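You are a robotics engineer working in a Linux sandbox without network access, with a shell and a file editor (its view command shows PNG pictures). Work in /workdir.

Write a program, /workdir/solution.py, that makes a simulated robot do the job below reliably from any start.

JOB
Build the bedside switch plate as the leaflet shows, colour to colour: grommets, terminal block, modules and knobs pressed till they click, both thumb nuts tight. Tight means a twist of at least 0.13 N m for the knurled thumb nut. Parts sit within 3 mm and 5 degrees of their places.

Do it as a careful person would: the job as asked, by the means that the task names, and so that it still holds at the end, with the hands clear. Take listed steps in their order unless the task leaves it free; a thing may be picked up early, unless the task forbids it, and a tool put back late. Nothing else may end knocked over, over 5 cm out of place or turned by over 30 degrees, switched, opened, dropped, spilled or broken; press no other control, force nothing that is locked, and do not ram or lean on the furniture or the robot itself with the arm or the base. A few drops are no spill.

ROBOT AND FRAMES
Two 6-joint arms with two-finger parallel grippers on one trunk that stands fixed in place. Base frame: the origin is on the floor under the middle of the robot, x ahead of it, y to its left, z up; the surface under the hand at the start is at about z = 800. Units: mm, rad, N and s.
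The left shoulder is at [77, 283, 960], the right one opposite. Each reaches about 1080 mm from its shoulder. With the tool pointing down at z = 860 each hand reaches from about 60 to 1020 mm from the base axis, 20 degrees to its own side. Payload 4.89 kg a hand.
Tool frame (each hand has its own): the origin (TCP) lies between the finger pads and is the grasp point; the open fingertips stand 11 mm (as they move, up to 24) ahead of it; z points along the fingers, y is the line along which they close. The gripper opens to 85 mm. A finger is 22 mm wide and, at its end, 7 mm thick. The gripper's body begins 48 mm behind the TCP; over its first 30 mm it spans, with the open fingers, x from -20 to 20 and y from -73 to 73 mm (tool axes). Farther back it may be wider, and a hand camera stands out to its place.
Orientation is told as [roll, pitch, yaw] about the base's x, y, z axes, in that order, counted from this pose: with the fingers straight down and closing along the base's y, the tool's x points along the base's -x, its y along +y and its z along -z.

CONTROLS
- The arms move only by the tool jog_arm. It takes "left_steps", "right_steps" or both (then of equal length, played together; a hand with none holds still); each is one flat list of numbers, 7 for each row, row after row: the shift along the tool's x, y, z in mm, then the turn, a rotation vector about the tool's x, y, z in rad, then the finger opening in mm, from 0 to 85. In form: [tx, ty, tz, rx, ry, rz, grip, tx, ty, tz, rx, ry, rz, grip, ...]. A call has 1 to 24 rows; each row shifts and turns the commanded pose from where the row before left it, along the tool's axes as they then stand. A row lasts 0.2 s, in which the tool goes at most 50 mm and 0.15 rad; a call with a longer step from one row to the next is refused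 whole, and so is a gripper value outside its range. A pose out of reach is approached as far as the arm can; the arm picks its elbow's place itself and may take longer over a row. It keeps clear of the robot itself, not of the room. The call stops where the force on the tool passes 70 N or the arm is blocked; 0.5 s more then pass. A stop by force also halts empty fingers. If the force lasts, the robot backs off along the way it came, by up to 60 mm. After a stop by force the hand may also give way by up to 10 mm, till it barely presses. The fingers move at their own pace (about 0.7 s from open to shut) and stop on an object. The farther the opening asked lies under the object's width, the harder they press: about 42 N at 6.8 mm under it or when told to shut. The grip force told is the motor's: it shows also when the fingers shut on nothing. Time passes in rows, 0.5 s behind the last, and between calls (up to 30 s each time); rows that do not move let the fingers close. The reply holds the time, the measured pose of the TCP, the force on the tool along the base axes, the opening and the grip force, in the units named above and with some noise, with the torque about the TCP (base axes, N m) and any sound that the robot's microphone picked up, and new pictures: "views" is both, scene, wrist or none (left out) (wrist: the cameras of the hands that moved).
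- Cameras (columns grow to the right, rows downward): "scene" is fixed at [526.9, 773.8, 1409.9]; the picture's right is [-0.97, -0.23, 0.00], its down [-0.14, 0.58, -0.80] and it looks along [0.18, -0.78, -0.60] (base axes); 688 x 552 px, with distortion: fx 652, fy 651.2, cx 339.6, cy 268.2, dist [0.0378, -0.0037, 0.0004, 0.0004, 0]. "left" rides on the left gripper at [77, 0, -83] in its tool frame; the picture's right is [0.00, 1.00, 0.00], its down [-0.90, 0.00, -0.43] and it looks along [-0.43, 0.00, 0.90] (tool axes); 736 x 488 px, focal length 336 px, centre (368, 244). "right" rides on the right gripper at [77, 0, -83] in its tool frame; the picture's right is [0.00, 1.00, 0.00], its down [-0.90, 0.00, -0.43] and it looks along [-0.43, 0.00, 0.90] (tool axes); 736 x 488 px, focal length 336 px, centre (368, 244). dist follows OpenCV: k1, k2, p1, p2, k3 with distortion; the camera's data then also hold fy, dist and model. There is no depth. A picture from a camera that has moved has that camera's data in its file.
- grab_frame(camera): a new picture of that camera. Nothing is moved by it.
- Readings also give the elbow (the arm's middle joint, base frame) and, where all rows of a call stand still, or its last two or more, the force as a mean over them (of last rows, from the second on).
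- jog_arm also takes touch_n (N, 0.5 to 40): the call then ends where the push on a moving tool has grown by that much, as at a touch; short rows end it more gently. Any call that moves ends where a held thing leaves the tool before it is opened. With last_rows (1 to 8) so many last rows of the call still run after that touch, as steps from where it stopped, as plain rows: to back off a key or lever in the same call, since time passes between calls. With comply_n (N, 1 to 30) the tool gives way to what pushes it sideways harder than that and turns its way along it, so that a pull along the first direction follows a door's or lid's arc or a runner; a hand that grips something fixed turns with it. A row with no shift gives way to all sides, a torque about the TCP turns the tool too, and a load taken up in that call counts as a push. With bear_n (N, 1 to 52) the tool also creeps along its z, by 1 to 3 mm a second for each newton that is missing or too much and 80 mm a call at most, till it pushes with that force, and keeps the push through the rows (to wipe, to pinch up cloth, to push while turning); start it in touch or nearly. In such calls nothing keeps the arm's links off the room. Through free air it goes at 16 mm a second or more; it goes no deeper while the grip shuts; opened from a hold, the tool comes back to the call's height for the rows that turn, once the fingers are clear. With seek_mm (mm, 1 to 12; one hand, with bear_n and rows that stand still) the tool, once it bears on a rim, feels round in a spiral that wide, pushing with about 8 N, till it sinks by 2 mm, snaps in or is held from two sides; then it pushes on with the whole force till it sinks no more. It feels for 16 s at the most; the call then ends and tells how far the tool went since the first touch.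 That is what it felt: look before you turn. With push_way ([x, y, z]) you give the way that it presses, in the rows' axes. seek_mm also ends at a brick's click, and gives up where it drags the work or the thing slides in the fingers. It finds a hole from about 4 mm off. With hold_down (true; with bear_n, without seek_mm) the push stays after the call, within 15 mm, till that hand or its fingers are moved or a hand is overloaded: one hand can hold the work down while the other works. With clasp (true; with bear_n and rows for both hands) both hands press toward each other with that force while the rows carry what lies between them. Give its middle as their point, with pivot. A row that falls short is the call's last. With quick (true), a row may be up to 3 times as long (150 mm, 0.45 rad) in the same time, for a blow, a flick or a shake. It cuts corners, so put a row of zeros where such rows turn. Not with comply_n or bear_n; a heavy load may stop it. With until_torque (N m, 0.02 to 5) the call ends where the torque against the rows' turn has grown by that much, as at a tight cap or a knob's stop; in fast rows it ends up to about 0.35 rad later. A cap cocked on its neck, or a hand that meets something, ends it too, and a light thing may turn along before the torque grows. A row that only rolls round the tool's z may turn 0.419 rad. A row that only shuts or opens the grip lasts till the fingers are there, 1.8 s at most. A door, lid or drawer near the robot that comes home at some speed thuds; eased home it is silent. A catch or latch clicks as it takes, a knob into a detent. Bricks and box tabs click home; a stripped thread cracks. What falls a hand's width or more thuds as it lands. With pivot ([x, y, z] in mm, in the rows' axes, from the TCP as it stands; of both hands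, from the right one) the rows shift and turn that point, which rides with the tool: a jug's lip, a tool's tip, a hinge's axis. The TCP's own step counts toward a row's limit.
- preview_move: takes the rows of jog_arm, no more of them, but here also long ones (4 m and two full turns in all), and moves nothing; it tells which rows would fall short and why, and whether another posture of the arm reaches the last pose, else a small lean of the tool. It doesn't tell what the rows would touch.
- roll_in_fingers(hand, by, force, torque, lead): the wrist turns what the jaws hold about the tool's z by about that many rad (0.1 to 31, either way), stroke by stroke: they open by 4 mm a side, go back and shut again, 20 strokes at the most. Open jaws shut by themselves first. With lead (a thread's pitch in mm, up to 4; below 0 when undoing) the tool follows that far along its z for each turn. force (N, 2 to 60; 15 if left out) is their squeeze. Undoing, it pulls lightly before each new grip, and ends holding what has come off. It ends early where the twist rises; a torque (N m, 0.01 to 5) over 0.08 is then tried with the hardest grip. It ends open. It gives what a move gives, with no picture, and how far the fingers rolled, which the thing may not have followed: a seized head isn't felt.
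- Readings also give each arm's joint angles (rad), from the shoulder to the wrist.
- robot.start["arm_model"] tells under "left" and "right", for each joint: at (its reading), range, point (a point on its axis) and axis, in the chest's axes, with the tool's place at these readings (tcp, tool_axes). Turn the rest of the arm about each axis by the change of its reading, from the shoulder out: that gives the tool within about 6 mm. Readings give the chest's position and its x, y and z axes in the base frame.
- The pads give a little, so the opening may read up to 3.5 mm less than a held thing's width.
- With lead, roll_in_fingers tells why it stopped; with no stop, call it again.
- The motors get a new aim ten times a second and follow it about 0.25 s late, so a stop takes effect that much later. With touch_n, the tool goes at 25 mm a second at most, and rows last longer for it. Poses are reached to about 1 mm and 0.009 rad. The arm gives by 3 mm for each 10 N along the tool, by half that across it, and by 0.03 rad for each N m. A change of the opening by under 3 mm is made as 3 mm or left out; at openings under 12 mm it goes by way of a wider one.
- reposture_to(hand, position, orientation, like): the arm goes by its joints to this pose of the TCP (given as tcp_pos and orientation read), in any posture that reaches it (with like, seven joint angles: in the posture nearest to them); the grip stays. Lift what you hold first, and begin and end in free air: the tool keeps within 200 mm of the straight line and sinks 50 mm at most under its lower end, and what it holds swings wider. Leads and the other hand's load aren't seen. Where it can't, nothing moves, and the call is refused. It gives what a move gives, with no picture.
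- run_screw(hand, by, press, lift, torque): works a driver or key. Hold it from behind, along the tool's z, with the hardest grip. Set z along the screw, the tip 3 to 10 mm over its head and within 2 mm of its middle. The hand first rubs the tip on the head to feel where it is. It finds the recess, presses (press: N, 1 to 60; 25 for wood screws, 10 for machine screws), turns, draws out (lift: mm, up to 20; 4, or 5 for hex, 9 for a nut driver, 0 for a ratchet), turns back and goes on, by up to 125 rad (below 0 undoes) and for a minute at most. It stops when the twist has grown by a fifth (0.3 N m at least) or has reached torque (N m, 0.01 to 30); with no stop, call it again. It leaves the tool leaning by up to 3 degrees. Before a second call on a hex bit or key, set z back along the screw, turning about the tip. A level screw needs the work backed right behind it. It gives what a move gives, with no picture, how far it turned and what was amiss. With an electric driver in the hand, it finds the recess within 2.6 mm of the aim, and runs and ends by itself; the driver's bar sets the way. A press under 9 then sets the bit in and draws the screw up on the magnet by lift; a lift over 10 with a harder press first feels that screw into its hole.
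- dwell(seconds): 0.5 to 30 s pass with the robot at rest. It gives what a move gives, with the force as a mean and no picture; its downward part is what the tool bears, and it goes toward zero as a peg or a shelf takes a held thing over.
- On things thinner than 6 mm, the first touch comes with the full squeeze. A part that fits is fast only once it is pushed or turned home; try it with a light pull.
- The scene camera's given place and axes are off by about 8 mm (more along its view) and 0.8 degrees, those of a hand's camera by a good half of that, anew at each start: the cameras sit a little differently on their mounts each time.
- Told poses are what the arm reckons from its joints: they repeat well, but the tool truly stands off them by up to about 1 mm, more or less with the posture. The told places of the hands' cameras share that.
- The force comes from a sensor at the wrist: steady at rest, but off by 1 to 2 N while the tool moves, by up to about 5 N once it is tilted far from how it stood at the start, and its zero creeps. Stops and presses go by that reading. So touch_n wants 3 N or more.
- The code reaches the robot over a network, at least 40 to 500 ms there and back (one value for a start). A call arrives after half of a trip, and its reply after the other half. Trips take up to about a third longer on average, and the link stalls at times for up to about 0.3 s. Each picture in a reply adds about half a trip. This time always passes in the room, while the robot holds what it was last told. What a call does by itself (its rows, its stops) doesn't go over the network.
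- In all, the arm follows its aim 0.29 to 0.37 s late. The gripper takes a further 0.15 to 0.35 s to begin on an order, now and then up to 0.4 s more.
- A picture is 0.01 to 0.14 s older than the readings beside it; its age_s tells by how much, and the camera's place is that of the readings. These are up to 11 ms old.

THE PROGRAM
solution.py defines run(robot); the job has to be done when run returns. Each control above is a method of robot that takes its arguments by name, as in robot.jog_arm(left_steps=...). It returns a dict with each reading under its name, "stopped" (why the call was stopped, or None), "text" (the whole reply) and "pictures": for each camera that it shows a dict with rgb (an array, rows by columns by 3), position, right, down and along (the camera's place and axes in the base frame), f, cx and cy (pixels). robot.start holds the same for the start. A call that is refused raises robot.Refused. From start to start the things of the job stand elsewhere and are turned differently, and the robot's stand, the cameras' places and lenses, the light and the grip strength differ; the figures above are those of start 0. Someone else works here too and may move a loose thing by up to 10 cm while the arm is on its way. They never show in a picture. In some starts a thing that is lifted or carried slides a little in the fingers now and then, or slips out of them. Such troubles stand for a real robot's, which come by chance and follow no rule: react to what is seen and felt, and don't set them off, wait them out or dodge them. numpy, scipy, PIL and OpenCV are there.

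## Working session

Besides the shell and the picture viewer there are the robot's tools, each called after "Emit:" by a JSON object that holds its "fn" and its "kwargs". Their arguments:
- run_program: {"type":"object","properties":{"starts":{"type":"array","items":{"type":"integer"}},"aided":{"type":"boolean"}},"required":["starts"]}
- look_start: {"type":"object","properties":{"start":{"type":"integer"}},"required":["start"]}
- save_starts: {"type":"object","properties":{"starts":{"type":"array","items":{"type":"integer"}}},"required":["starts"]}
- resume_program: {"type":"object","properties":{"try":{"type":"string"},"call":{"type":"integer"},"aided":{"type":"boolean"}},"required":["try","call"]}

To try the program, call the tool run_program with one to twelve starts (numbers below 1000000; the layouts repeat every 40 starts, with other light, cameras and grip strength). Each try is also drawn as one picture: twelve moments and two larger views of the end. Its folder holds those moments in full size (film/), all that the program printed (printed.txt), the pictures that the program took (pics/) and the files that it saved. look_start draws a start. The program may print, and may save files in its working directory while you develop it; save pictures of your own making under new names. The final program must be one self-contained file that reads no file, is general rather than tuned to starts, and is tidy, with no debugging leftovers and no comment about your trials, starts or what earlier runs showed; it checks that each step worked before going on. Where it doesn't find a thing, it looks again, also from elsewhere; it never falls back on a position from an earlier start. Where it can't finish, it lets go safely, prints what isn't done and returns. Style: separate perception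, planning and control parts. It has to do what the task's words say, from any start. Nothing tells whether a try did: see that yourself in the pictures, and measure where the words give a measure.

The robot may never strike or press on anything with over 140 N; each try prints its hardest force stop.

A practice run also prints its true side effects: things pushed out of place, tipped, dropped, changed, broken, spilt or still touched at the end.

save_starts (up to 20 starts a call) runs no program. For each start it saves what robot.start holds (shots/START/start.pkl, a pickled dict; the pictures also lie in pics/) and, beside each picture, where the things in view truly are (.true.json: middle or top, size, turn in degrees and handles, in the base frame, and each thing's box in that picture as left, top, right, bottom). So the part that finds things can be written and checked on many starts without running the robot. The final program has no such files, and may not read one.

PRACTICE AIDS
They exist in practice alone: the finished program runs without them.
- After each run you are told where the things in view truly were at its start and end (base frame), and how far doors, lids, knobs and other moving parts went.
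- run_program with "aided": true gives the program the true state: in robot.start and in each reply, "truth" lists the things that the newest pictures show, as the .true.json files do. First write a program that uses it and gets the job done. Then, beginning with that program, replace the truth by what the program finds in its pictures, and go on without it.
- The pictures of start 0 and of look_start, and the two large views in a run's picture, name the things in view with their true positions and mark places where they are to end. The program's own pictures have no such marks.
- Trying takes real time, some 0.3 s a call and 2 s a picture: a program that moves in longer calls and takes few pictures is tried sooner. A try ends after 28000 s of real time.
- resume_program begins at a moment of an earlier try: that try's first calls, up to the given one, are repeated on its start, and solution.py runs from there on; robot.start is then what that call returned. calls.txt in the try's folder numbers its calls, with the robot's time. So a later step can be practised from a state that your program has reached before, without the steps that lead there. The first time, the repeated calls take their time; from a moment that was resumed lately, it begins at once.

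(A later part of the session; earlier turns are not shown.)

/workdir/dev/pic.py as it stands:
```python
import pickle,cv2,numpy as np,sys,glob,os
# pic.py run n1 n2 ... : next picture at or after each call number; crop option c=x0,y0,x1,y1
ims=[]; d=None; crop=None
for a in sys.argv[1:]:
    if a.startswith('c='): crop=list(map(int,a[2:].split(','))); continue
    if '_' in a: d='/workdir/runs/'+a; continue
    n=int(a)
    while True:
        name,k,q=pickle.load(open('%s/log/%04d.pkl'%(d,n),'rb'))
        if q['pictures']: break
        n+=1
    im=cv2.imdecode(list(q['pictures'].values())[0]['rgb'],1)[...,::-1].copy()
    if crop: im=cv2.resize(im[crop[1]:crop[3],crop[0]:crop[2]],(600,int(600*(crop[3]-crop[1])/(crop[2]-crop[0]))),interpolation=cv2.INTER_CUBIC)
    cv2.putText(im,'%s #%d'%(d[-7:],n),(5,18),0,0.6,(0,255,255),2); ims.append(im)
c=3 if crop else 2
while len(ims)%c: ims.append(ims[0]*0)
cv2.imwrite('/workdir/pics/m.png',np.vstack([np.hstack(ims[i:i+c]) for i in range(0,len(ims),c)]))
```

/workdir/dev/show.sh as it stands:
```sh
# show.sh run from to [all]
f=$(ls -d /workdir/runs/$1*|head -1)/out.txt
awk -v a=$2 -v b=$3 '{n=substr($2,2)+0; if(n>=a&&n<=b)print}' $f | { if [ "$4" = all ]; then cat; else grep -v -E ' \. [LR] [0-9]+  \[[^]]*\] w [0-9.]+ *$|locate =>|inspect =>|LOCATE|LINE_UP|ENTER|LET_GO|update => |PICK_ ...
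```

```bash
cd /workdir
for d in runs/043_start*; do echo "== $d snaps $(grep -c 'HEARD.*snap' $d/out.txt) pops $(grep -c 'HEARD.*pop' $d/out.txt) thud $(grep -c 'HEARD.*thud' $d/out.txt)"; grep -E 'TROUBLE|ERROR|HEARD.*(pop|thud|crack)|SLIDE|REFUSED' $d/out.txt | cut -c1-130; sed -n '/GO_OVER/,$p' $d/out.txt | grep -E 'seated =>|FIT_PART' | cut -c1-130; done
```

```text
== runs/043_start13034 snaps 9 pops 0 thud 0
 289.8 #148   TROUBLE in insert : the part slipped from the fingers
 492.4 #249   TROUBLE in pick_up : the part is no longer where it was
1342.6 #604   FIT_PART blue knob [  0. -14.  51.] over_place=True
1348.2 #608         seated => in box P[  0.1 -14.   51.7] r[ 0.7 -0.  -0. ] e 0.63 f 0.86 (0.8s)
1348.2 #608       see_seated => in box P[  0.1 -14.   51.7] r[ 0.7 -0.  -0. ] e 0.63 f 0.86 
1366.2 #619         seated => in box P[  0.2 -14.5  51.7] r[ -0.3  -0.7 -53.2] e 0.55 f 0.85 (0.7s)
1366.2 #619       see_seated => in box P[  0.2 -14.5  51.7] r[ -0.3  -0.7 -53.2] e 0.55 f 0.85 
1366.2 #619   FIT_PART red knob [ 0. 14. 51.] over_place=True
1372.1 #623         seated => in box P[ 0.  13.9 51. ] r[ -1.    1.  -53.1] e 0.62 f 0.95 (0.7s)
1372.1 #623       see_seated => in box P[ 0.  13.9 51. ] r[ -1.    1.  -53.1] e 0.62 f 0.95 
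1388.4 #634         seated => in box P[-0.  13.9 51. ] r[ -1.    1.5 -53.1] e 0.66 f 0.95 (0.8s)
1388.4 #634       see_seated => in box P[-0.  13.9 51. ] r[ -1.    1.5 -53.1] e 0.66 f 0.95 
== runs/043_start14035 snaps 9 pops 0 thud 0
1277.4 #573   FIT_PART blue knob [  0. -14.  51.] over_place=True
1283.0 #577         seated => in box P[ -0.8 -14.3  52.7] r[  1.2  -0.6 -52.8] e 0.60 f 0.87 (0.8s)
1283.0 #577       see_seated => in box P[ -0.8 -14.3  52.7] r[  1.2  -0.6 -52.8] e 0.60 f 0.87 
1301.1 #588         seated => in box P[ -0.8 -14.   52.6] r[ 1.1 -0.4 -0. ] e 0.63 f 0.87 (0.7s)
1301.1 #588       see_seated => in box P[ -0.8 -14.   52.6] r[ 1.1 -0.4 -0. ] e 0.63 f 0.87 
1301.1 #588   FIT_PART red knob [ 0. 14. 51.] over_place=True
1314.1 #593         seated => in box P[-1.  14.1 51.8] r[-0.3  0.3  0. ] e 0.70 f 0.98 (0.9s)
1314.1 #593       see_seated => in box P[-1.  14.1 51.8] r[-0.3  0.3  0. ] e 0.70 f 0.98 
1331.8 #604         seated => in box P[-0.5 14.4 51. ] r[ 0.3  0.5 -0. ] e 0.58 f 0.97 (0.9s)
1331.8 #604       see_seated => in box P[-0.5 14.4 51. ] r[ 0.3  0.5 -0. ] e 0.58 f 0.97 
== runs/043_start15038 snaps 9 pops 0 thud 0
 253.9 #99    TROUBLE in insert : the part slipped from the fingers
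 299.7 #120   SLIDE grommet        [864.   2. 847.] sc 0.92 e 0.53 f 0.81 tilt 117
 350.2 #138   SLIDE grommet        [861.  16. 841.] sc 0.85 e 0.36 f 0.85 tilt   0
 496.5 #195   SLIDE grommet        [851.  -3. 846.] sc 1.08 e 0.68 f 0.85 tilt 116
 496.5 #195   TROUBLE in slide : the grommet is out of reach
 516.1 #202   SLIDE grommet        [851.  -3. 846.] sc 1.08 e 0.67 f 0.86 tilt 116
 516.1 #202   TROUBLE in slide : the grommet is out of reach
 693.5 #286   TROUBLE in insert : the part slipped from the fingers
1965.3 #740   FIT_PART blue knob [  0. -14.  51.] over_place=True
1972.0 #744         seated => in box P[  2.  -14.7  52.4] r[  2.4  -6.  -51.9] e 0.55 f 0.58 (0.8s)
1972.0 #744       see_seated => in box P[  2.  -14.7  52.4] r[  2.4  -6.  -51.9] e 0.55 f 0.58 
2003.0 #757         seated => in box P[  0.2 -14.6  51.9] r[ -0.3   1.3 -52. ] e 0.70 f 0.86 (0.7s)
2003.0 #757       see_seated => in box P[  0.2 -14.6  51.9] r[ -0.3   1.3 -52. ] e 0.70 f 0.86 
2003.0 #757   FIT_PART red knob [ 0. 14. 51.] over_place=True
2010.7 #761         seated => in box P[ 0.1 13.4 52.3] r[ -0.    0.6 -51.9] e 0.65 f 0.97 (0.8s)
2010.7 #761       see_seated => in box P[ 0.1 13.4 52.3] r[ -0.    0.6 -51.9] e 0.65 f 0.97 
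2034.7 #772         seated => in box P[ 0.4 13.2 51.6] r[ -0.4   0.6 -52. ] e 0.58 f 0.95 (0.7s)
2034.7 #772       see_seated => in box P[ 0.4 13.2 51.6] r[ -0.4   0.6 -52. ] e 0.58 f 0.95 
== runs/043_start16039 snaps 9 pops 0 thud 0
1447.4 #607   FIT_PART blue knob [  0. -14.  51.] over_place=True
1453.7 #611         seated => in box P[ -1.1 -13.2  51.7] r[  -0.2    0.4 -103.3] e 0.61 f 0.84 (0.9s)
1453.7 #611       see_seated => in box P[ -1.1 -13.2  51.7] r[  -0.2    0.4 -103.3] e 0.61 f 0.84 
1475.4 #622         seated => in box P[ -0.7 -13.2  51.8] r[  1.   -0.2 -52.4] e 0.69 f 0.88 (0.7s)
1475.4 #622       see_seated => in box P[ -0.7 -13.2  51.8] r[  1.   -0.2 -52.4] e 0.69 f 0.88 
1475.4 #622   FIT_PART red knob [ 0. 14. 51.] over_place=True
1482.1 #626         seated => in box P[-0.6 14.8 51.7] r[-0.2 -0.7  0. ] e 0.67 f 0.97 (0.7s)
1482.1 #626       see_seated => in box P[-0.6 14.8 51.7] r[-0.2 -0.7  0. ] e 0.67 f 0.97 
1506.0 #638         seated => in box P[-0.5 14.7 51.6] r[ 0.1 -0.   0. ] e 0.67 f 0.97 (0.8s)
1506.0 #638       see_seated => in box P[-0.5 14.7 51.6] r[ 0.1 -0.   0. ] e 0.67 f 0.97 
== runs/043_start17006 snaps 9 pops 0 thud 0
 195.6 #71    TROUBLE in pick_up : the part is no longer where it was
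1653.4 #667   FIT_PART blue knob [  0. -14.  51.] over_place=True
1667.1 #672         seated => in box P[ -0.1 -14.5  52.1] r[-1.4 -1.3 -0. ] e 0.56 f 0.89 (0.7s)
1667.1 #672       see_seated => in box P[ -0.1 -14.5  52.1] r[-1.4 -1.3 -0. ] e 0.56 f 0.89 
1687.0 #683         seated => in box P[  0.4 -14.4  52.2] r[ 0.3 -0.4 -0. ] e 0.61 f 0.86 (0.8s)
1687.0 #683       see_seated => in box P[  0.4 -14.4  52.2] r[ 0.3 -0.4 -0. ] e 0.61 f 0.86 
1687.0 #683   FIT_PART red knob [ 0. 14. 51.] over_place=True
1694.1 #687         seated => in box P[-0.  13.3 52.1] r[  0.7   0.8 141.3] e 0.63 f 0.97 (0.6s)
1694.1 #687       see_seated => in box P[-0.  13.3 52.1] r[  0.7   0.8 141.3] e 0.63 f 0.97 
1718.4 #699         seated => in box P[ 0.4 13.6 50.8] r[-0.1  0.3  0. ] e 0.62 f 0.96 (0.8s)
1718.4 #699       see_seated => in box P[ 0.4 13.6 50.8] r[-0.1  0.3  0. ] e 0.62 f 0.96 
== runs/043_start18007 snaps 9 pops 0 thud 0
1332.0 #568   FIT_PART blue knob [  0. -14.  51.] over_place=True
1338.1 #572         seated => in box P[ -1.  -13.5  51.6] r[ -0.    0.4 -53.1] e 0.66 f 0.85 (0.7s)
1338.1 #572       see_seated => in box P[ -1.  -13.5  51.6] r[ -0.    0.4 -53.1] e 0.66 f 0.85 
1358.2 #583         seated => in box P[ -0.6 -13.9  52.3] r[ -1.9   0.2 140.2] e 0.61 f 0.87 (0.7s)
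1358.2 #583       see_seated => in box P[ -0.6 -13.9  52.3] r[ -1.9   0.2 140.2] e 0.61 f 0.87 
1358.2 #583   FIT_PART red knob [ 0. 14. 51.] over_place=True
1364.7 #587         seated => in box P[-0.6 14.4 51.2] r[   0.3   -0.9 -137.3] e 0.63 f 0.97 (0.9s)
1364.7 #587       see_seated => in box P[-0.6 14.4 51.2] r[   0.3   -0.9 -137.3] e 0.63 f 0.97 
1382.0 #598         seated => in box P[-0.5 14.5 51.2] r[-0.4 -0.   0. ] e 0.65 f 0.97 (0.7s)
1382.0 #598       see_seated => in box P[-0.5 14.5 51.2] r[-0.4 -0.   0. ] e 0.65 f 0.97 
== runs/043_start19009 snaps 9 pops 0 thud 0
 348.8 #163   TROUBLE in pick_up : the part is no longer where it was
 562.8 #270   SLIDE red dimmer     [976. 100. 823.] sc 1.02 e 0.54 f 0.87 tilt  90
 869.7 #426   SLIDE charger        [974. 142. 823.] sc 0.96 e 0.51 f 0.93 tilt  90
1740.7 #742   FIT_PART blue knob [  0. -14.  51.] over_place=True
1746.8 #746         seated => in box P[ -0.5 -14.   51.5] r[  -0.    -0.6 -153.2] e 0.60 f 0.85 (0.8s)
1746.8 #746       see_seated => in box P[ -0.5 -14.   51.5] r[  -0.    -0.6 -153.2] e 0.60 f 0.85 
1766.5 #757         seated => in box P[ -0.5 -14.1  52.3] r[ -0.2  -0.8 124.7] e 0.64 f 0.86 (0.8s)
1766.5 #757       see_seated => in box P[ -0.5 -14.1  52.3] r[ -0.2  -0.8 124.7] e 0.64 f 0.86 
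1766.5 #757   FIT_PART red knob [ 0. 14. 51.] over_place=True
1773.2 #761         seated => in box P[-0.2 13.7 51. ] r[-1.5 -0.5 91.9] e 0.61 f 0.98 (0.8s)
1773.2 #761       see_seated => in box P[-0.2 13.7 51. ] r[-1.5 -0.5 91.9] e 0.61 f 0.98 
1796.6 #773         seated => in box P[-0.3 13.8 50.9] r[ -0.8  -0.8 -52.4] e 0.67 f 0.96 (0.8s)
1796.6 #773       see_seated => in box P[-0.3 13.8 50.9] r[ -0.8  -0.8 -52.4] e 0.67 f 0.96 
== runs/043_start20015 snaps 9 pops 0 thud 0
 387.8 #195   SLIDE rocker switch  [1021. -241.  825.] sc 0.98 e 0.58 f 0.76 tilt  90
1494.2 #635   TROUBLE in pick_up : the part slipped from the fingers
1636.5 #712   FIT_PART blue knob [  0. -14.  51.] over_place=True
1641.6 #716         seated => in box P[  0.5 -14.   51.7] r[-0.8 -0.5  0. ] e 0.55 f 0.88 (0.8s)
1641.6 #716       see_seated => in box P[  0.5 -14.   51.7] r[-0.8 -0.5  0. ] e 0.55 f 0.88 
1666.3 #728         seated => in box P[  0.7 -14.   52.1] r[-0.1 -0.9  0. ] e 0.65 f 0.68 (0.8s)
1666.3 #728       see_seated => in box P[  0.7 -14.   52.1] r[-0.1 -0.9  0. ] e 0.65 f 0.68 
1666.3 #728   FIT_PART red knob [ 0. 14. 51.] over_place=True
1671.8 #732         seated => in box P[ 0.1 14.  51.8] r[-0.8  1.1  0. ] e 0.57 f 0.95 (0.8s)
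1671.8 #732       see_seated => in box P[ 0.1 14.  51.8] r[-0.8  1.1  0. ] e 0.57 f 0.95 
1690.8 #743         seated => in box P[ 0.3 14.3 52. ] r[-0.1 -0.2 92.7] e 0.59 f 0.96 (0.7s)
1690.8 #743       see_seated => in box P[ 0.3 14.3 52. ] r[-0.1 -0.2 92.7] e 0.59 f 0.96 
```

```bash
cd /workdir && awk '/STEP grommet/{c++} c==1' runs/043_start15038/out.txt | grep -v ' \. [LR] \|track =>' | cut -c1-170 | sed -n 8,70p
```

```text
 233.8 #90      inspect => grommet        [757. 262. 821.] sc 1.19 e 0.68 f 0.90 tilt   0 
 233.8 #90    locate => grommet        [757. 262. 821.] sc 1.19 e 0.68 f 0.90 tilt   0 
 233.8 #90    plan => Carry(left grommet lean 8 w 19/35 -> [850.  -1. 833.] lean 8 final grip [-4.   0.6 32.7]) (0.3s)
 233.8 #90    PICK_UP Carry(left grommet lean 8 w 19/35 -> [850.  -1. 833.] lean 8 final grip [-4.   0.6 32.7])
 247.1 #97    INSERT Carry(left grommet lean 7 w 19/35 -> [850.  -1. 833.] lean 8 final grip [-3.6  0.5 32.9])
 253.9 #99    TROUBLE in insert : the part slipped from the fingers
 253.9 #99    RECOVER
 253.9 #99      LET_GO 23.00
 258.0 #102   SECURE grommet [  0. -40.   0.]
 258.0 #102     SEE_SEATED grommet [  0. -40.   0.]
 266.9 #108       seated => None (0.5s)
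 266.9 #108   secure => False 
 266.9 #108   LOCATE grommet [  0. -40.   0.] 0.66
 288.6 #116     update => None (3.1s)
 288.6 #116     plan => None (1.7s)
 288.6 #116     INSPECT grommet        [864.   2. 847.] sc 0.92 e 0.55 f 0.78 tilt 122
 299.7 #120       update => None (0.8s)
 299.7 #120           grommet        [864.   2. 847.] sc 0.92 e 0.53 f 0.81 tilt 117
 299.7 #120     inspect => grommet        [864.   2. 847.] sc 0.92 e 0.53 f 0.81 tilt 117 
 299.7 #120   locate => grommet        [864.   2. 847.] sc 0.92 e 0.53 f 0.81 tilt 117 
 299.7 #120   plan => None (2.3s)
 299.7 #120   SLIDE grommet        [864.   2. 847.] sc 0.92 e 0.53 f 0.81 tilt 117
 329.1 #129     LET_GO 0
 333.2 #132   LOCATE grommet [  0. -40.   0.] 0.66
 333.2 #132     plan => Carry(left grommet lean 0 w 19/26 -> [ 758. -103.  822.] lean 27  grip [20.3  2.6 -0.8]) (1.1s)
 340.7 #134     INSPECT grommet        [855.  24. 847.] sc 0.92 e 0.53 f 0.81 tilt 117
 350.2 #138       update => None (0.6s)
 350.2 #138           grommet        [861.  16. 841.] sc 0.85 e 0.36 f 0.85 tilt   0
 350.2 #138     inspect => grommet        [861.  16. 841.] sc 0.85 e 0.36 f 0.85 tilt   0 
 350.2 #138   locate => grommet        [861.  16. 841.] sc 0.85 e 0.36 f 0.85 tilt   0 
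 350.2 #138   plan => None (35.7s)
 350.2 #138   SLIDE grommet        [861.  16. 841.] sc 0.85 e 0.36 f 0.85 tilt   0
 395.1 #145     LET_GO 0
 399.2 #148   LOCATE grommet [  0. -40.   0.] 0.66
 399.2 #148     plan => Carry(left grommet lean 8 w 19/35 -> [850.   0. 833.] lean 7 final grip [ 2.2  3.4 32.7]) (0.4s)
 399.2 #148     INSPECT grommet        [852.  38. 841.] sc 0.85 e 0.36 f 0.85 tilt   0
 407.6 #153       update => None (0.6s)
 407.6 #153           grommet        [864.  23. 842.] sc 0.83 e 0.38 f 0.83 tilt  10
 407.6 #153     inspect => grommet        [864.  23. 842.] sc 0.83 e 0.38 f 0.83 tilt  10 
 407.6 #153   locate => grommet        [864.  23. 842.] sc 0.83 e 0.38 f 0.83 tilt  10 
 407.6 #153   plan => Carry(left grommet lean 13 w 19/35 -> [850.   0. 833.] lean 7 final grip [-2.2 -3.4 32.7]) (0.4s)
 407.6 #153   PICK_UP Carry(left grommet lean 13 w 19/35 -> [850.   0. 833.] lean 7 final grip [-2.2 -3.4 32.7])
 422.4 #161   INSERT Carry(left grommet lean 13 w 19/35 -> [850.   0. 833.] lean 7 final grip [-1.9 -2.9 32.5])
 428.4 #163     LINE_UP Carry(left grommet lean 13 w 19/35 -> [850.   0. 833.] lean 7 final grip [-1.9 -2.9 32.5]) P[  0. -40.   0.] r[-0.   0.2 33.1]
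 430.4 #165     line_up => P[849.9   0.2 833.2] r[-0.1  0.1 32.2] 
 430.4 #165        grip P[-9.3  0.2 31.7] r[-82.6 152.4  -5.4] box P[850.5  40.2 833.1] r[ 0.1 -0.2 -0.8] []
 434.1 #166     LINE_UP Carry(left grommet lean 13 w 19/35 -> [850.   0. 833.] lean 8 final grip [-2.6 -4.3 32.6]) P[  0. -40.   0.] r[-0.   0.2 33.1]
 436.1 #168     line_up => P[850.    0.4 833.2] r[ 0.   0.  32.2] 
 436.1 #168        grip P[-9.4  0.3 31.7] r[-82.6 152.4  -5.5] box P[850.6  40.4 833.1] r[ 0.1 -0.2 -0.8] []
 436.1 #168     ENTER Carry(left grommet lean 13 w 19/35 -> [850.   0. 833.] lean 8 final grip [-2.6 -4.4 32.6]) P[850.    0.4 833.2] r[ 0.   0.  32.2] 0
 438.3 #169     enter => True 
 445.8 #173     LET_GO 23.00
 451.1 #176   insert => False 
 451.1 #176   SECURE grommet [  0. -40.   0.]
 451.1 #176     SEE_SEATED grommet [  0. -40.   0.]
 461.3 #183       seated => None (0.6s)
 461.3 #183   secure => False 
 461.3 #183   LOCATE grommet [  0. -40.   0.] 0.66
 484.2 #191     update => None (2.4s)
 484.2 #191     plan => None (3.2s)
 484.2 #191     INSPECT grommet        [851.  -3. 846.] sc 1.01 e 0.63 f 0.88 tilt 117
 496.5 #195       update => None (0.5s)
 496.5 #195           grommet        [851.  -3. 846.] sc 1.08 e 0.68 f 0.85 tilt 116
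```

```bash
cd /workdir && awk '/STEP grommet/{c++} c==1' runs/043_start15038/out.txt | grep -v ' \. [LR] \|track =>\|update =>\|  grip P\|locate =>\|inspect =>' | cut -c1-150 | awk '$1>490' | head -40; bash dev/show.sh 043_start15038 168 176 all | cut -c1-150; python3 dev/pic.py c=218,94,518,394 043_start15038 107 119 137 152 167 182 | tail -1
```

```text
 496.5 #195           grommet        [851.  -3. 846.] sc 1.08 e 0.68 f 0.85 tilt 116
 496.5 #195   plan => None (3.3s)
 496.5 #195   SLIDE grommet        [851.  -3. 846.] sc 1.08 e 0.68 f 0.85 tilt 116
 496.5 #195   TROUBLE in slide : the grommet is out of reach
 496.5 #195   RECOVER
 496.5 #195     LET_GO 85
 504.7 #198   LOCATE grommet [  0. -40.   0.] 0.66
 504.7 #198     plan => None (3.4s)
 504.7 #198     INSPECT grommet        [851.  -3. 846.] sc 1.08 e 0.68 f 0.85 tilt 116
 516.1 #202           grommet        [851.  -3. 846.] sc 1.08 e 0.67 f 0.86 tilt 116
 516.1 #202   plan => None (3.8s)
 516.1 #202   SLIDE grommet        [851.  -3. 846.] sc 1.08 e 0.67 f 0.86 tilt 116
 516.1 #202   TROUBLE in slide : the grommet is out of reach
 516.1 #202   RECOVER
 516.1 #202     LET_GO 85
 524.9 #205   LOCATE grommet [  0. -40.   0.] 0.66
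 524.9 #205     plan => None (3.5s)
 524.9 #205     INSPECT grommet        [851.  -3. 846.] sc 1.08 e 0.67 f 0.86 tilt 116
 536.5 #209           grommet        [851.  -3. 846.] sc 1.05 e 0.65 f 0.86 tilt 116
 536.5 #209   plan => Carry(left grommet lean 26 w 16/23 -> [ 765. -118.  822.] lean 0  grip [24.5  0.3  8. ]) (3.9s)
 536.5 #209   PICK_UP Carry(left grommet lean 26 w 16/23 -> [ 765. -118.  822.] lean 0  grip [24.5  0.3  8. ])
 554.8 #217   PUT_DOWN Carry(left grommet lean 26 w 16/23 -> [ 765. -118.  822.] lean 0  grip [24.3  0.7  8. ])
 565.4 #222     LET_GO 32.00
 568.6 #224   LOCATE grommet [  0. -40.   0.] 0.66
 568.6 #224     plan => Carry(left grommet lean 53 w 19/35 -> [ 765. -110.  816.] lean 37  grip [15.9  0.2 23.7]) (0.7s)
 568.6 #224     INSPECT grommet        [ 766. -110.  822.] sc 1.00 e 1.00 f 1.00 tilt  90
 576.2 #228           grommet        [ 766. -110.  822.] sc 1.08 e 0.61 f 0.90 tilt  90
 576.2 #228   plan => Carry(left grommet lean 53 w 19/35 -> [ 765. -110.  816.] lean 38  grip [15.9  0.2 23.7]) (0.7s)
 576.2 #228   PICK_UP Carry(left grommet lean 53 w 19/35 -> [ 765. -110.  816.] lean 38  grip [15.9  0.2 23.7])
 596.7 #236   PUT_DOWN Carry(left grommet lean 53 w 19/35 -> [ 765. -110.  816.] lean 38  grip [16.1  0.2 23.8])
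 608.3 #240     LET_GO 35.00
 611.5 #242   LOCATE grommet [  0. -40.   0.] 0.66
 611.5 #242     plan => Carry(left grommet lean 7 w 19/35 -> [851.   0. 833.] lean 8 final grip [-1.5  3.7 32.7]) (0.7s)
 611.5 #242     INSPECT grommet        [ 766. -109.  821.] sc 1.00 e 1.00 f 1.00 tilt   0
 621.5 #247           grommet        [ 767. -108.  821.] sc 1.24 e 0.72 f 0.88 tilt   0
 621.5 #247   plan => Carry(left grommet lean 8 w 19/35 -> [851.   0. 833.] lean 8 final grip [ 3.7 -1.6 32.7]) (0.7s)
 621.5 #247   PICK_UP Carry(left grommet lean 8 w 19/35 -> [851.   0. 833.] lean 8 final grip [ 3.7 -1.6 32.7])
 635.3 #254   INSERT Carry(left grommet lean 7 w 19/35 -> [851.   0. 833.] lean 8 final grip [ 3.7 -1.6 32.2])
 640.4 #256     LINE_UP Carry(left grommet lean 7 w 19/35 -> [851.   0. 833.] lean 8 final grip [ 3.7 -1.6 32.2]) P[  0. -40.   0.] r[ -0.1   0.1 -67.
 642.5 #258     line_up => P[851.4  -0.2 833.2] r[  0.    0.1 -67.8] 
 436.1 #168 . L 1 {'touch_n': 6} [850.0, -4.7, 875.6] w 19.2 
 436.1 #168 line_up => P[850. 0.4 833.2] r[ 0. 0. 32.2] 
 436.1 #168 grip P[-9.4 0.3 31.7] r[-82.6 152.4 -5.5] box P[850.6 40.4 833.1] r[ 0.1 -0.2 -0.8] []
 436.1 #168 ENTER Carry(left grommet lean 13 w 19/35 -> [850. 0. 833.] lean 8 final grip [-2.6 -4.4 32.6]) P[850. 0.4 833.2] r[ 0. 0. 32.2] 0
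 438.3 #169 . L 6 {'touch_n': 4.5} [850.0, -4.8, 867.6] w 19.2 | stopped in row 6 (left hand): TOUCH; the commanded pose now lies on the row's line, a
 438.3 #169 enter => True 
 440.7 #170 . L 7 {'bear_n': 32} [849.9, -4.5, 862.6] w 18.4 F [-4.6 -0.3 29.1] 
 441.9 #171 . L 1 [850.0, -4.8, 863.0] w 18.4 F [ 1.1 -1.7 3.5] 
 444.4 #172 . L 7 {'bear_n': 45} [850.1, -5.0, 862.6] w 18.4 F [-6. 0.8 44.2] 
 445.8 #173 . L 2 [850.6, -5.3, 863.1] w 18.4 F [ 1.8 -2.6 9.3] 
 445.8 #173 LET_GO 23.00
 448.3 #174 . L 1 [850.6, -5.3, 863.3] w 22.8 
 449.5 #175 . L 1 [850.7, -5.3, 864.8] w 22.8 
 451.1 #176 . L 3 [851.0, -5.1, 922.3] w 23.2 
 451.1 #176 insert => False 
 451.1 #176 SECURE grommet [ 0. -40. 0.]
 451.1 #176 SEE_SEATED grommet [ 0. -40. 0.]
```

View /workdir/pics/m.png

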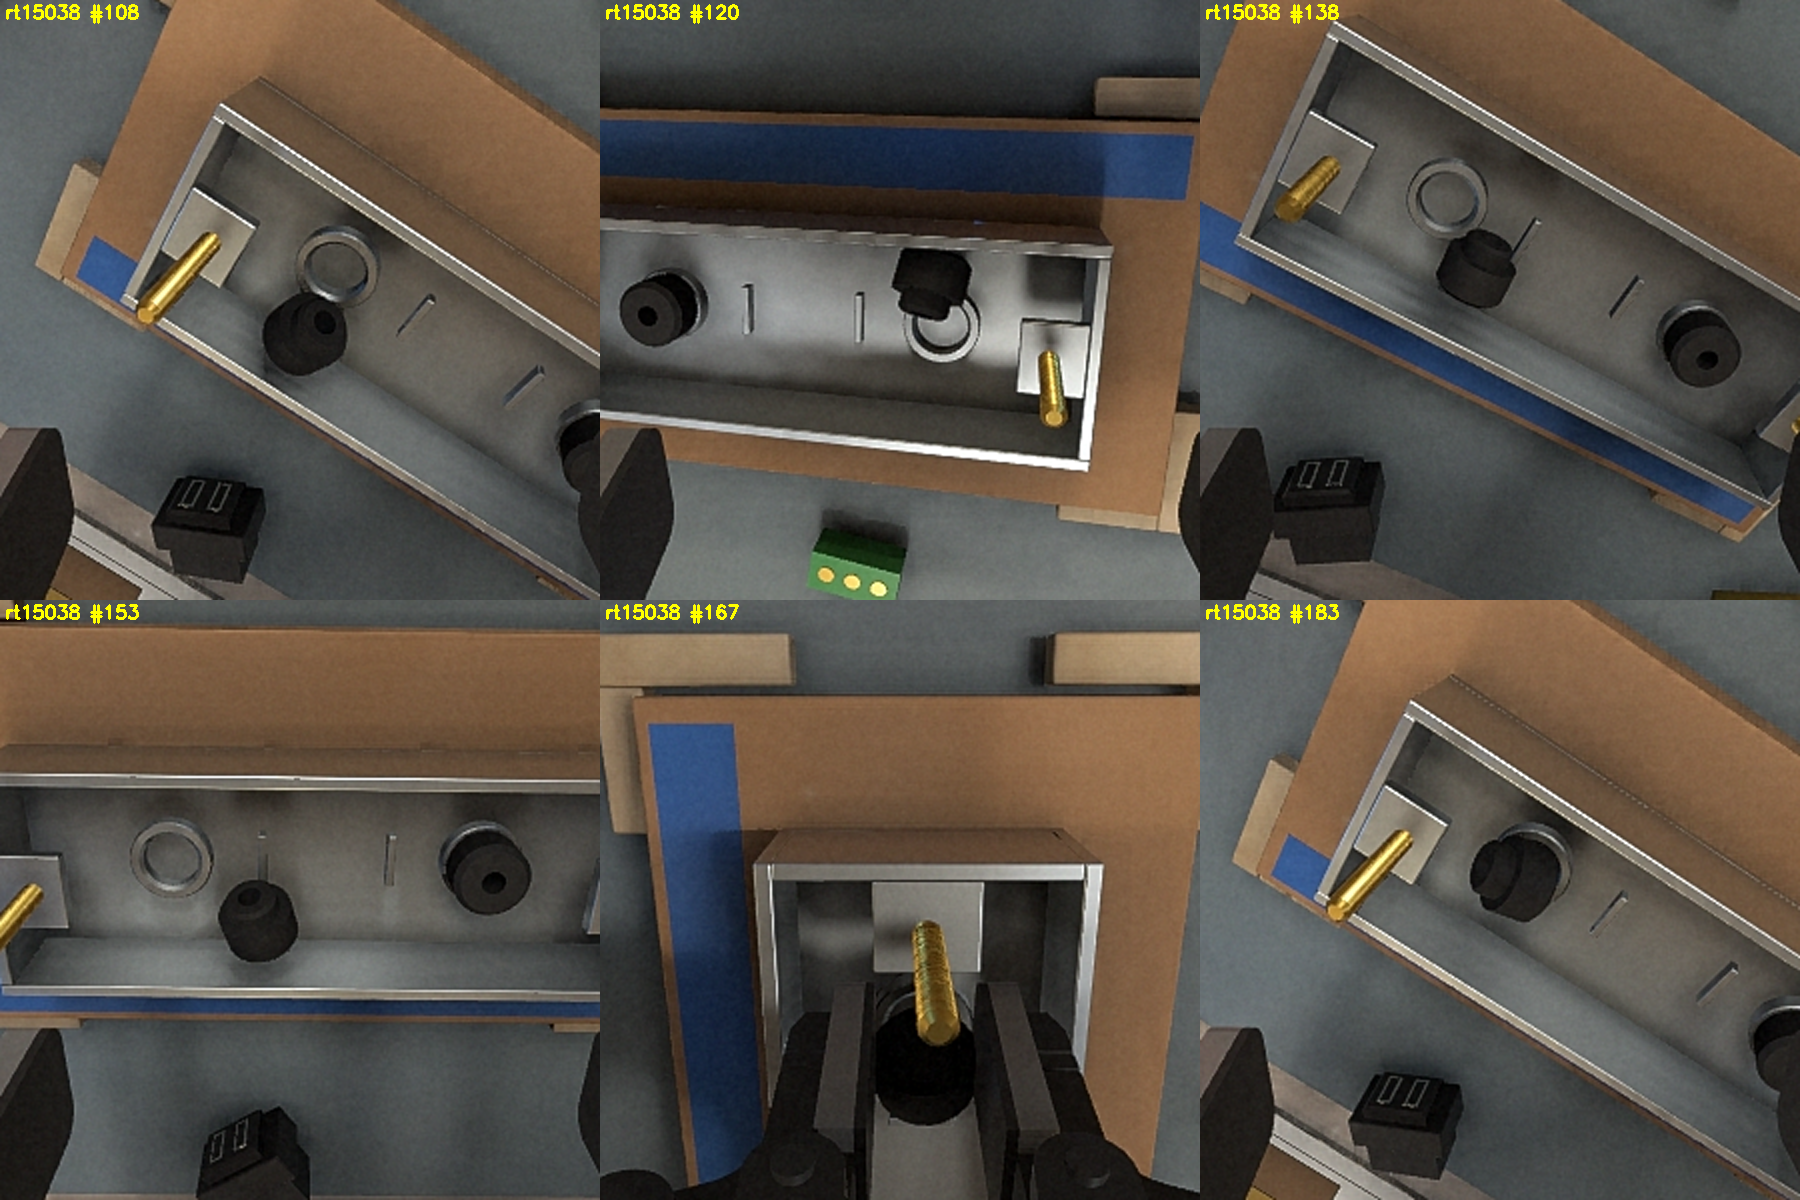

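```bash
cd /workdir && sed -n 92,116p src/35_scene.py; sed -n 144,148p src/35_scene.py; sed -n 190,284p src/35_scene.py; cat dev/lib.py | head -40
```

```text
@functools.lru_cache(maxsize=None)
def attitudes(kind):
    """Sets of axes to try for a loose part: one for each face to rest on, and some in which it leans."""
    groups = [[up] for up in kind.faces()]
    if kind.long:
        groups += [[turn(EY * roll) @ turn(EX * pitch) @ UP for roll in rolls for pitch in (0, 0.25, 0.5)]
                   for rolls in ((-0.3, 0, 0.3), (-0.6, 0.6), (-0.95, 0.95))]
    else:
        for polars in np.radians([(22.5, 45, 67.5), (112.5, 135, 157.5)]):
            counts = [1 if kind.round else 2 * round(3.5 * math.sin(polar)) for polar in polars]
            groups.append([turn(UP * math.pi * i / count) @ turn(EY * polar) @ UP
                           for polar, count in zip(polars, counts) for i in range(count)])
        if not kind.round:
            groups.append([turn(UP * math.pi * i / 8) @ EX for i in (1, 2, 3, 5, 6, 7)])
    step = 0.085 if kind.long else min(0.3, 5 / kind.shape.radius)

    def headings(up):
        whole = 2 * math.pi if abs(up[2]) < 1 or kind.keyed else step if kind.round else math.pi
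        level = axes_from(up, vec(0.6, 0.8, 0.01)).T
        return [turn(UP * yaw) @ level for yaw in np.linspace(0, whole, math.ceil(whole / step), endpoint=False)]

    return [np.array([R for up in ups for R in headings(up)]) for ups in groups]


class Sighting:

def best_of(sightings):
    return max(sightings, key=lambda sighting: sighting.score, default=None)


    def scan(self, place, views):
        """For each way to lie, the unlike poses near a place whose silhouettes best cover the colour."""
        kind, middle = self.kind, self.kind.shape.middle
        cell, stray = (3.5, 55) if kind.long else (1.3, 12)
        steps = np.arange(-stray, stray + 0.1, max(cell, 1.5))
        places = place + vec(*itertools.product(steps, steps, np.arange(-6, 13, 3)))
        heights = (places[:, 2] - self.scene.fixed().top(places)).astype(np.float32)
        layers = [(kind.body, self.evidence)]
        if self.marks:
            marked = {view: 10 * sum(images[view].clip(0) for images in self.marks) for view in views}
            layers.append((joined(kind.marks.values()), marked))
        layers = [(solids, [Patch(view, images[view], place, kind.shape.radius + stray, cell) for view in views])
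                  for solids, images in layers]
        kept = []
        for group in attitudes(kind):
            found = []
            for turns in np.array_split(group, math.ceil(len(group) / 40)):
                resting = -((kind.corners - middle) @ turns[:, 2].T).min(0).astype(np.float32)
                cover = -0.15 * kind.shape.radius * np.minimum(np.abs(heights - resting[:, None]), 6)
                for solids, patches in layers:
                    hulls = [(corners - middle) @ turns.transpose(0, 2, 1) + place for corners in solids.corners()]
                    cover += sum(patch.cover(hulls, places) for patch in patches)
                found += [(row.max(), Pose(R, places[row.argmax()] - R @ middle)) for R, row in zip(turns, cover)]
            unlike = []
            for cover, pose in sorted(found, key=lambda pair: -pair[0]):
                if len(unlike) < 4 - kind.long and all(kind.alike(pose.R, other.R) > 0.55 for _, other in unlike):
                    unlike.append((cover, pose))
            kept += unlike
        best = max(cover for cover, _ in kept)
        return [pose for cover, pose in kept if cover > best - (0.2 if kind.long else 0.4) * abs(best)]

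    def mark_agreement(self, pose, views):
        """How well the views show the part's marks and its hole on the ends that should have them."""
        kind, votes = self.kind, []
        others = self.others + kind.shape.solids.at(pose)
        for view in views:
            facing = float(unit(view.camera.p - pose.p) @ pose.z)
            for colour, solids in kind.marks.items() if facing > 0.3 else ():
                points = pose.place(solids.middles)
                pixels = view.project(points[view.shows(points, others)])
                votes += list(view.read(view.colours[colour], pixels[None])[0] / 127.5 - 1)
            if kind.hole and abs(facing) > 0.35:
                ends = kind.hole - vec(0, 1.3, 2.6) if facing > 0 else vec(0, 1.3, 2.6)
                hollow = max(darkness(view, pose.shifted(pose.z * end)) for end in ends)
                hollow = ramp(hollow, 0.12, 0.45)
                votes.append(facing ** 2 * (-3 * hollow if facing > 0 else 4 * hollow - 3))
        return float(np.sum(votes) / max(len(votes), 2))

    def judged(self, pose, views, bonus):
        kind, fills, spills = self.kind, [], []
        for view in views:
            patch = Patch(view, self.evidence[view], pose.place(kind.shape.middle), 1.1 * kind.shape.radius + 5, 1.0)
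            inside = patch.silhouettes([corners[None] for corners in kind.body.at(pose).corners()])[0] > 0
            rim = ndimage.binary_dilation(inside, iterations=4) & ~inside
            fills.append(patch.values[inside])
            spills.append(patch.values[rim])
        fill, spill = (np.maximum(values, 0).sum() / max(np.count_nonzero(values), 0.5 * len(values), 1)
                       for values in map(np.hstack, (fills, spills)))
        edges = support(kind.shape, pose, views, self.others)
        score = edges + 0.5 * (fill - spill) + 0.1 * self.mark_agreement(pose, views) + bonus
        buried = np.mean(self.scene.fixture().distance(pose.place(kind.corners)) < -4)
        score += 0.05 * (pose.z[2] > 0.95) - 2 * buried
        return Sighting(kind, pose, score, edges, fill)

    def refined(self, pose, views):
        """The better of a free fit from this pose and one that rests flat."""
        shape = self.kind.shape
        reaches = (6, 4, 3, 2) if self.kind.long else (4, 3, 2)
        free = fit(shape, pose, belief(4, 0.3), views, self.others, reaches)
        found = [self.judged(free, views, 0)]
        flat = self.scene.settled(self.kind, free)
        if self.kind.alike(flat.R, free.R) < 0.45 and abs(flat.place(shape.middle)[2] - found[0].middle[2]) < 7:
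            flat = fit(shape, flat, belief((4, 4, 0.5), (0.004, 0.004, 0.3)), views, self.others, (3, 2, 2))
            found.append(self.judged(flat, views, 0.04))
        return best_of(found)

    def readings(self, place, guesses=()):
        """Readings of what lies at a place: the likeliest poses, refined, and the best of them turned round."""
        views, shape = self.best_views(place), self.kind.shape
        if not views:
            return []
        rough = [fit(shape, pose, belief(3, 0.1), views, self.others, (4, 3), search=3)
                 for pose in self.scan(place, views)]
        rough.sort(key=lambda pose: -self.judged(pose, views, 0).score)
        found = [self.refined(pose, views) for pose in [*rough[:4], *guesses]]
        score = 0.4
        while found and best_of(found).score > score + 0.05:
            best = best_of(found)
            score = best.score
            for axis in best.pose.R.T[:1 if self.kind.round else 3]:
                found.append(self.refined(best.pose.turned(axis * math.pi, best.middle), views))
        return found


class Scene:
import glob,pickle,json,time,sys,os
for _f in sorted(glob.glob('/workdir/src/*.py')): exec(compile(open(_f).read(),_f,'exec'))
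np.set_printoptions(suppress=True,linewidth=200,precision=2)
cv2.setNumThreads(1)
def load(run):
    run=glob.glob(f'/workdir/runs/{run}*')[0]
    return [pickle.load(open(f,'rb')) for f in sorted(glob.glob(run+'/log/*.pkl'))]
def decoded(p): return p if p['rgb'].ndim==3 else {**p,'rgb':cv2.imdecode(p['rgb'],1)}
def tool_of(r,h): return Pose(Rotation.from_euler('xyz',r[h+'_orientation']).as_matrix()@TOOL_DOWN,r[h+'_tcp_pos'])
def views_of(L,h,mount):
    out=[];last=None
    for i,(n,k,r) in enumerate(L):
        if h+'_tcp_pos' in r: last=r
        p=(r.get('pictures') or {}).get(h)
        if p is not None:
            v=View(decoded(p),mount,last[h+'_gripper_width']); v.i=i; v.truth=r.get('truth'); out.append(v)
    return out
def overlay(view,items,others=None,sc=3,pad=15,crop=True):
    pts=[]
    for shape,pose in items:
        t=Trace(view,shape,pose,others or Solids())
        if len(t.points): pts.append((t.pixels,t.support()))
    if not pts: return np.zeros((10,10,3),np.uint8)
    P=np.vstack([p for p,_ in pts]); S=np.hstack([s for _,s in pts])
    a=np.maximum(P.min(0)-pad,0).astype(int); b=np.minimum(P.max(0)+pad,view.size).astype(int)
    if not crop: a=np.array([0,0]); b=view.size.astype(int)
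    if sc>20: sc=sc/max(b-a)
    im=cv2.resize(view.rgb[a[1]:b[1],a[0]:b[0],::-1].copy(),None,fx=sc,fy=sc,interpolation=cv2.INTER_CUBIC)
    for p,s in zip(P,S): cv2.circle(im,tuple(np.round(((p-a)*sc-0.5)*16).astype(int)),14,(0,255,0) if s>.5 else (255,0,255),-1,cv2.LINE_AA,4)
    return im
def sheet(ims,cols,out='/workdir/pics/m.png',labels=None):
    h=max(i.shape[0] for i in ims); w=max(i.shape[1] for i in ims)
    ims=[np.pad(i,((0,h-i.shape[0]),(0,w-i.shape[1]),(0,0))) for i in ims]
    for i,l in zip(ims,labels or []): cv2.putText(i,l,(2,11),0,0.4,(0,255,255),1)
    while len(ims)%cols: ims.append(np.zeros_like(ims[0]))
    cv2.imwrite(out,np.vstack([np.hstack(ims[i:i+cols]) for i in range(0,len(ims),cols)]))
def truths(L):
    T={}
    for n,k,r in L:
        for t in r.get('truth') or []: T[(t['name'],tuple(np.round(np.array(t.get('centre',[0,0,0]))/8)))]=t
```

```bash
cd /workdir && sed -n '/def takings/,/def layings/p;/def plan(/,$p' src/40_planning.py
```

```text
    def takings(self, sighting, faces, most_lean, sinkings, arm, suits=bool):
        """The carries that begin with a free grip on the part, the best first; arm is the one preferred."""
        pose, options = sighting.pose, {}
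        for cost, grip, face, width in grips(sighting.kind, pose.R[2], faces, most_lean, sinkings):
            tool = pose @ grip
            failures = self.failures_like(tool)
            for name, kinematics in self.kinematics.items():
                slack, roll = kinematics.slack(tool), abs(kinematics.roll(tool))
                if failures < 2 and slack > 0 and roll < kinematics.roll_limit:
                    total = cost + failures + 0.15 * (name != arm) + 0.02 * roll + 0.002 * max(0, 60 - slack)
                    options[total] = Carry(name, sighting, grip, face, width, width + 16)
                    options[total + 0.6] = Carry(name, sighting, grip, face, width, width + 7)
        obstacles, given = {name: self.obstacles(name, sighting) for name in self.kinematics}, set()

        def clear(carry, heights):
            tools = [(pose @ carry.grip).shifted(carry.away * height) for height in heights]
            margin = 0.1 * (carry.opening - carry.width) - 0.2
            return self.free(carry.arm, tools, [carry.opening, carry.width], obstacles[carry.arm], margin)

        for carry in map(options.get, sorted(options)):
            way = (carry.arm, *carry.face, *carry.grip.R.flat)
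            if way not in given and clear(carry, [0]) and suits(carry) and clear(carry, [12, HOVER]):
                given.add(way)
                yield carry

    def seats(self, carry, goal, margin):
        """Whether the part, held as it is, can be brought down to this seat and let go.

        Fitted parts get more room, since a nudge from a finger unseats them.
        """
        top = self.scene.box.p[2] + OVER_BOX - goal.p[2]
        tools = [(goal @ carry.grip).shifted(UP * height) for height in (top, top / 2, 0)]
        if not self.kinematics[carry.arm].reaches(tools[0], max(0, -margin)):
            return False
        obstacles = self.obstacles(carry.arm, carry.sighting) + self.scene.built().grown(1.1)
        return self.free(carry.arm, tools, [carry.width + 5, carry.width], obstacles, margin)

    def insertion(self, sighting, seat, arm, most_lean):
        """A carry straight to the seat."""
        kind, box = sighting.kind, self.scene.box

        def finds_seat(carry):
            now = sighting.pose @ carry.grip
            goals = [Pose(carry.laid(box.R @ heading), box.place(seat)) for heading in HEADINGS[::2]]
            goals.sort(key=lambda goal: 4 * abs((goal @ carry.grip).R[1, 1]) + now.angle_to(goal @ carry.grip))
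            goals = (goal for goal in goals if kind.alike(goal.R, box.R) < 0.1 and self.seats(carry, goal, 0.3))
            carry.goal, carry.final = next(goals, None), True
            return carry.goal

        return next(self.takings(sighting, lambda closing: [UP], most_lean, [kind.sunk], arm, finds_seat), None)

    def needed_lean(self, kind, seat):
        """The least lean of the tool with which an arm reaches over the seat."""
        over = self.scene.box.place(seat * (1, 1, 0)) + UP * (OVER_BOX + kind.sunk + 6)
        for lean, side in itertools.product(np.radians(np.arange(0, 31, 7.5)), SIDES):
            R = turn(EX * side * lean) @ tool_axes(-UP, math.pi / 2)
            if any(kinematics.slack(Pose(R, over - 23 * R[:, 2])) > 4 for kinematics in self.kinematics.values()):
                break
        return lean

    def clearings(self, sighting):
        """Level places with room round them for the part, a long one lying along y, the handiest first."""
        scene = self.scene
        radius, ends = (35, (-60, 0, 60)) if sighting.kind.long else (sighting.kind.shape.radius, [0])
        places = scene.board.place(list(itertools.product((-215, -85, -45, 0, 45), range(-300, 301, 30), [0])))
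        fixed = scene.fixed()
        places[:, 2] = fixed.top(places)
        rims = np.hstack([fixed.top(places[:, None] + EY * end + (radius + 15) * np.array(HEADINGS)) for end in ends])
        things = joined(other.solids() for other in scene.loose if other is not sighting)
        things += self.taken + BACK_BOX.solids.at(scene.box)
        room = np.min([things.distance(places + (0, end, 8)) for end in ends], 0) - radius
        costs = (np.linalg.norm(places - sighting.middle, axis=1) + np.linalg.norm(places - scene.box.p, axis=1)
                 + 3 * np.maximum(places[:, 0] - 720, 0) + 4 * np.maximum(60 - room, 0)
                 + 150 * (places[:, 2] < scene.board.p[2] + BOARD - 5))
        good = (room > 22) & (np.abs(rims - places[:, 2:]).max(1) < 2) & (places[:, 2] < scene.board.p[2] + BOARD + 5)
        chosen = []
        for place in places[good][np.argsort(costs[good])]:
            if len(chosen) < 8 and all(norm(place - other) > 70 for other in chosen):
                chosen.append(place)
        return chosen

    def layings(self, carry):
    def plan(self, sighting, seat, arm):
        """The next carry on a part's way to its seat: there, or to stand it up, or to lay it handier."""
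        kind = sighting.kind
        most_lean = self.needed_lean(kind, seat) + 0.15

        def insert(part):
            return self.insertion(part, seat, arm, most_lean)

        def stand_up(part):
            return self.staging(part, lambda closing: [UP], arm, insert)

        def overturn(part):
            return self.overturning(part, arm, insert)

        def sides(closing):
            return [] if closing[2] else [np.cross(closing, UP) * side for side in SIDES]

        carry = insert(sighting) or stand_up(sighting) or self.insertion(sighting, seat, arm, 0.55)
        resting = kind.nearest_face(sighting.pose.R[2])
        if carry or kind.long and abs(resting[2]) < 0.5:
            return carry
        if kind.long and resting[2] < 0:
            return overturn(sighting) or self.staging(sighting, lambda closing: [resting], arm, overturn)
        if resting[2] < 0.5:
            carry = self.staging(sighting, sides, arm, stand_up)
        return carry or self.staging(sighting, lambda closing: [resting], arm, bool)
```

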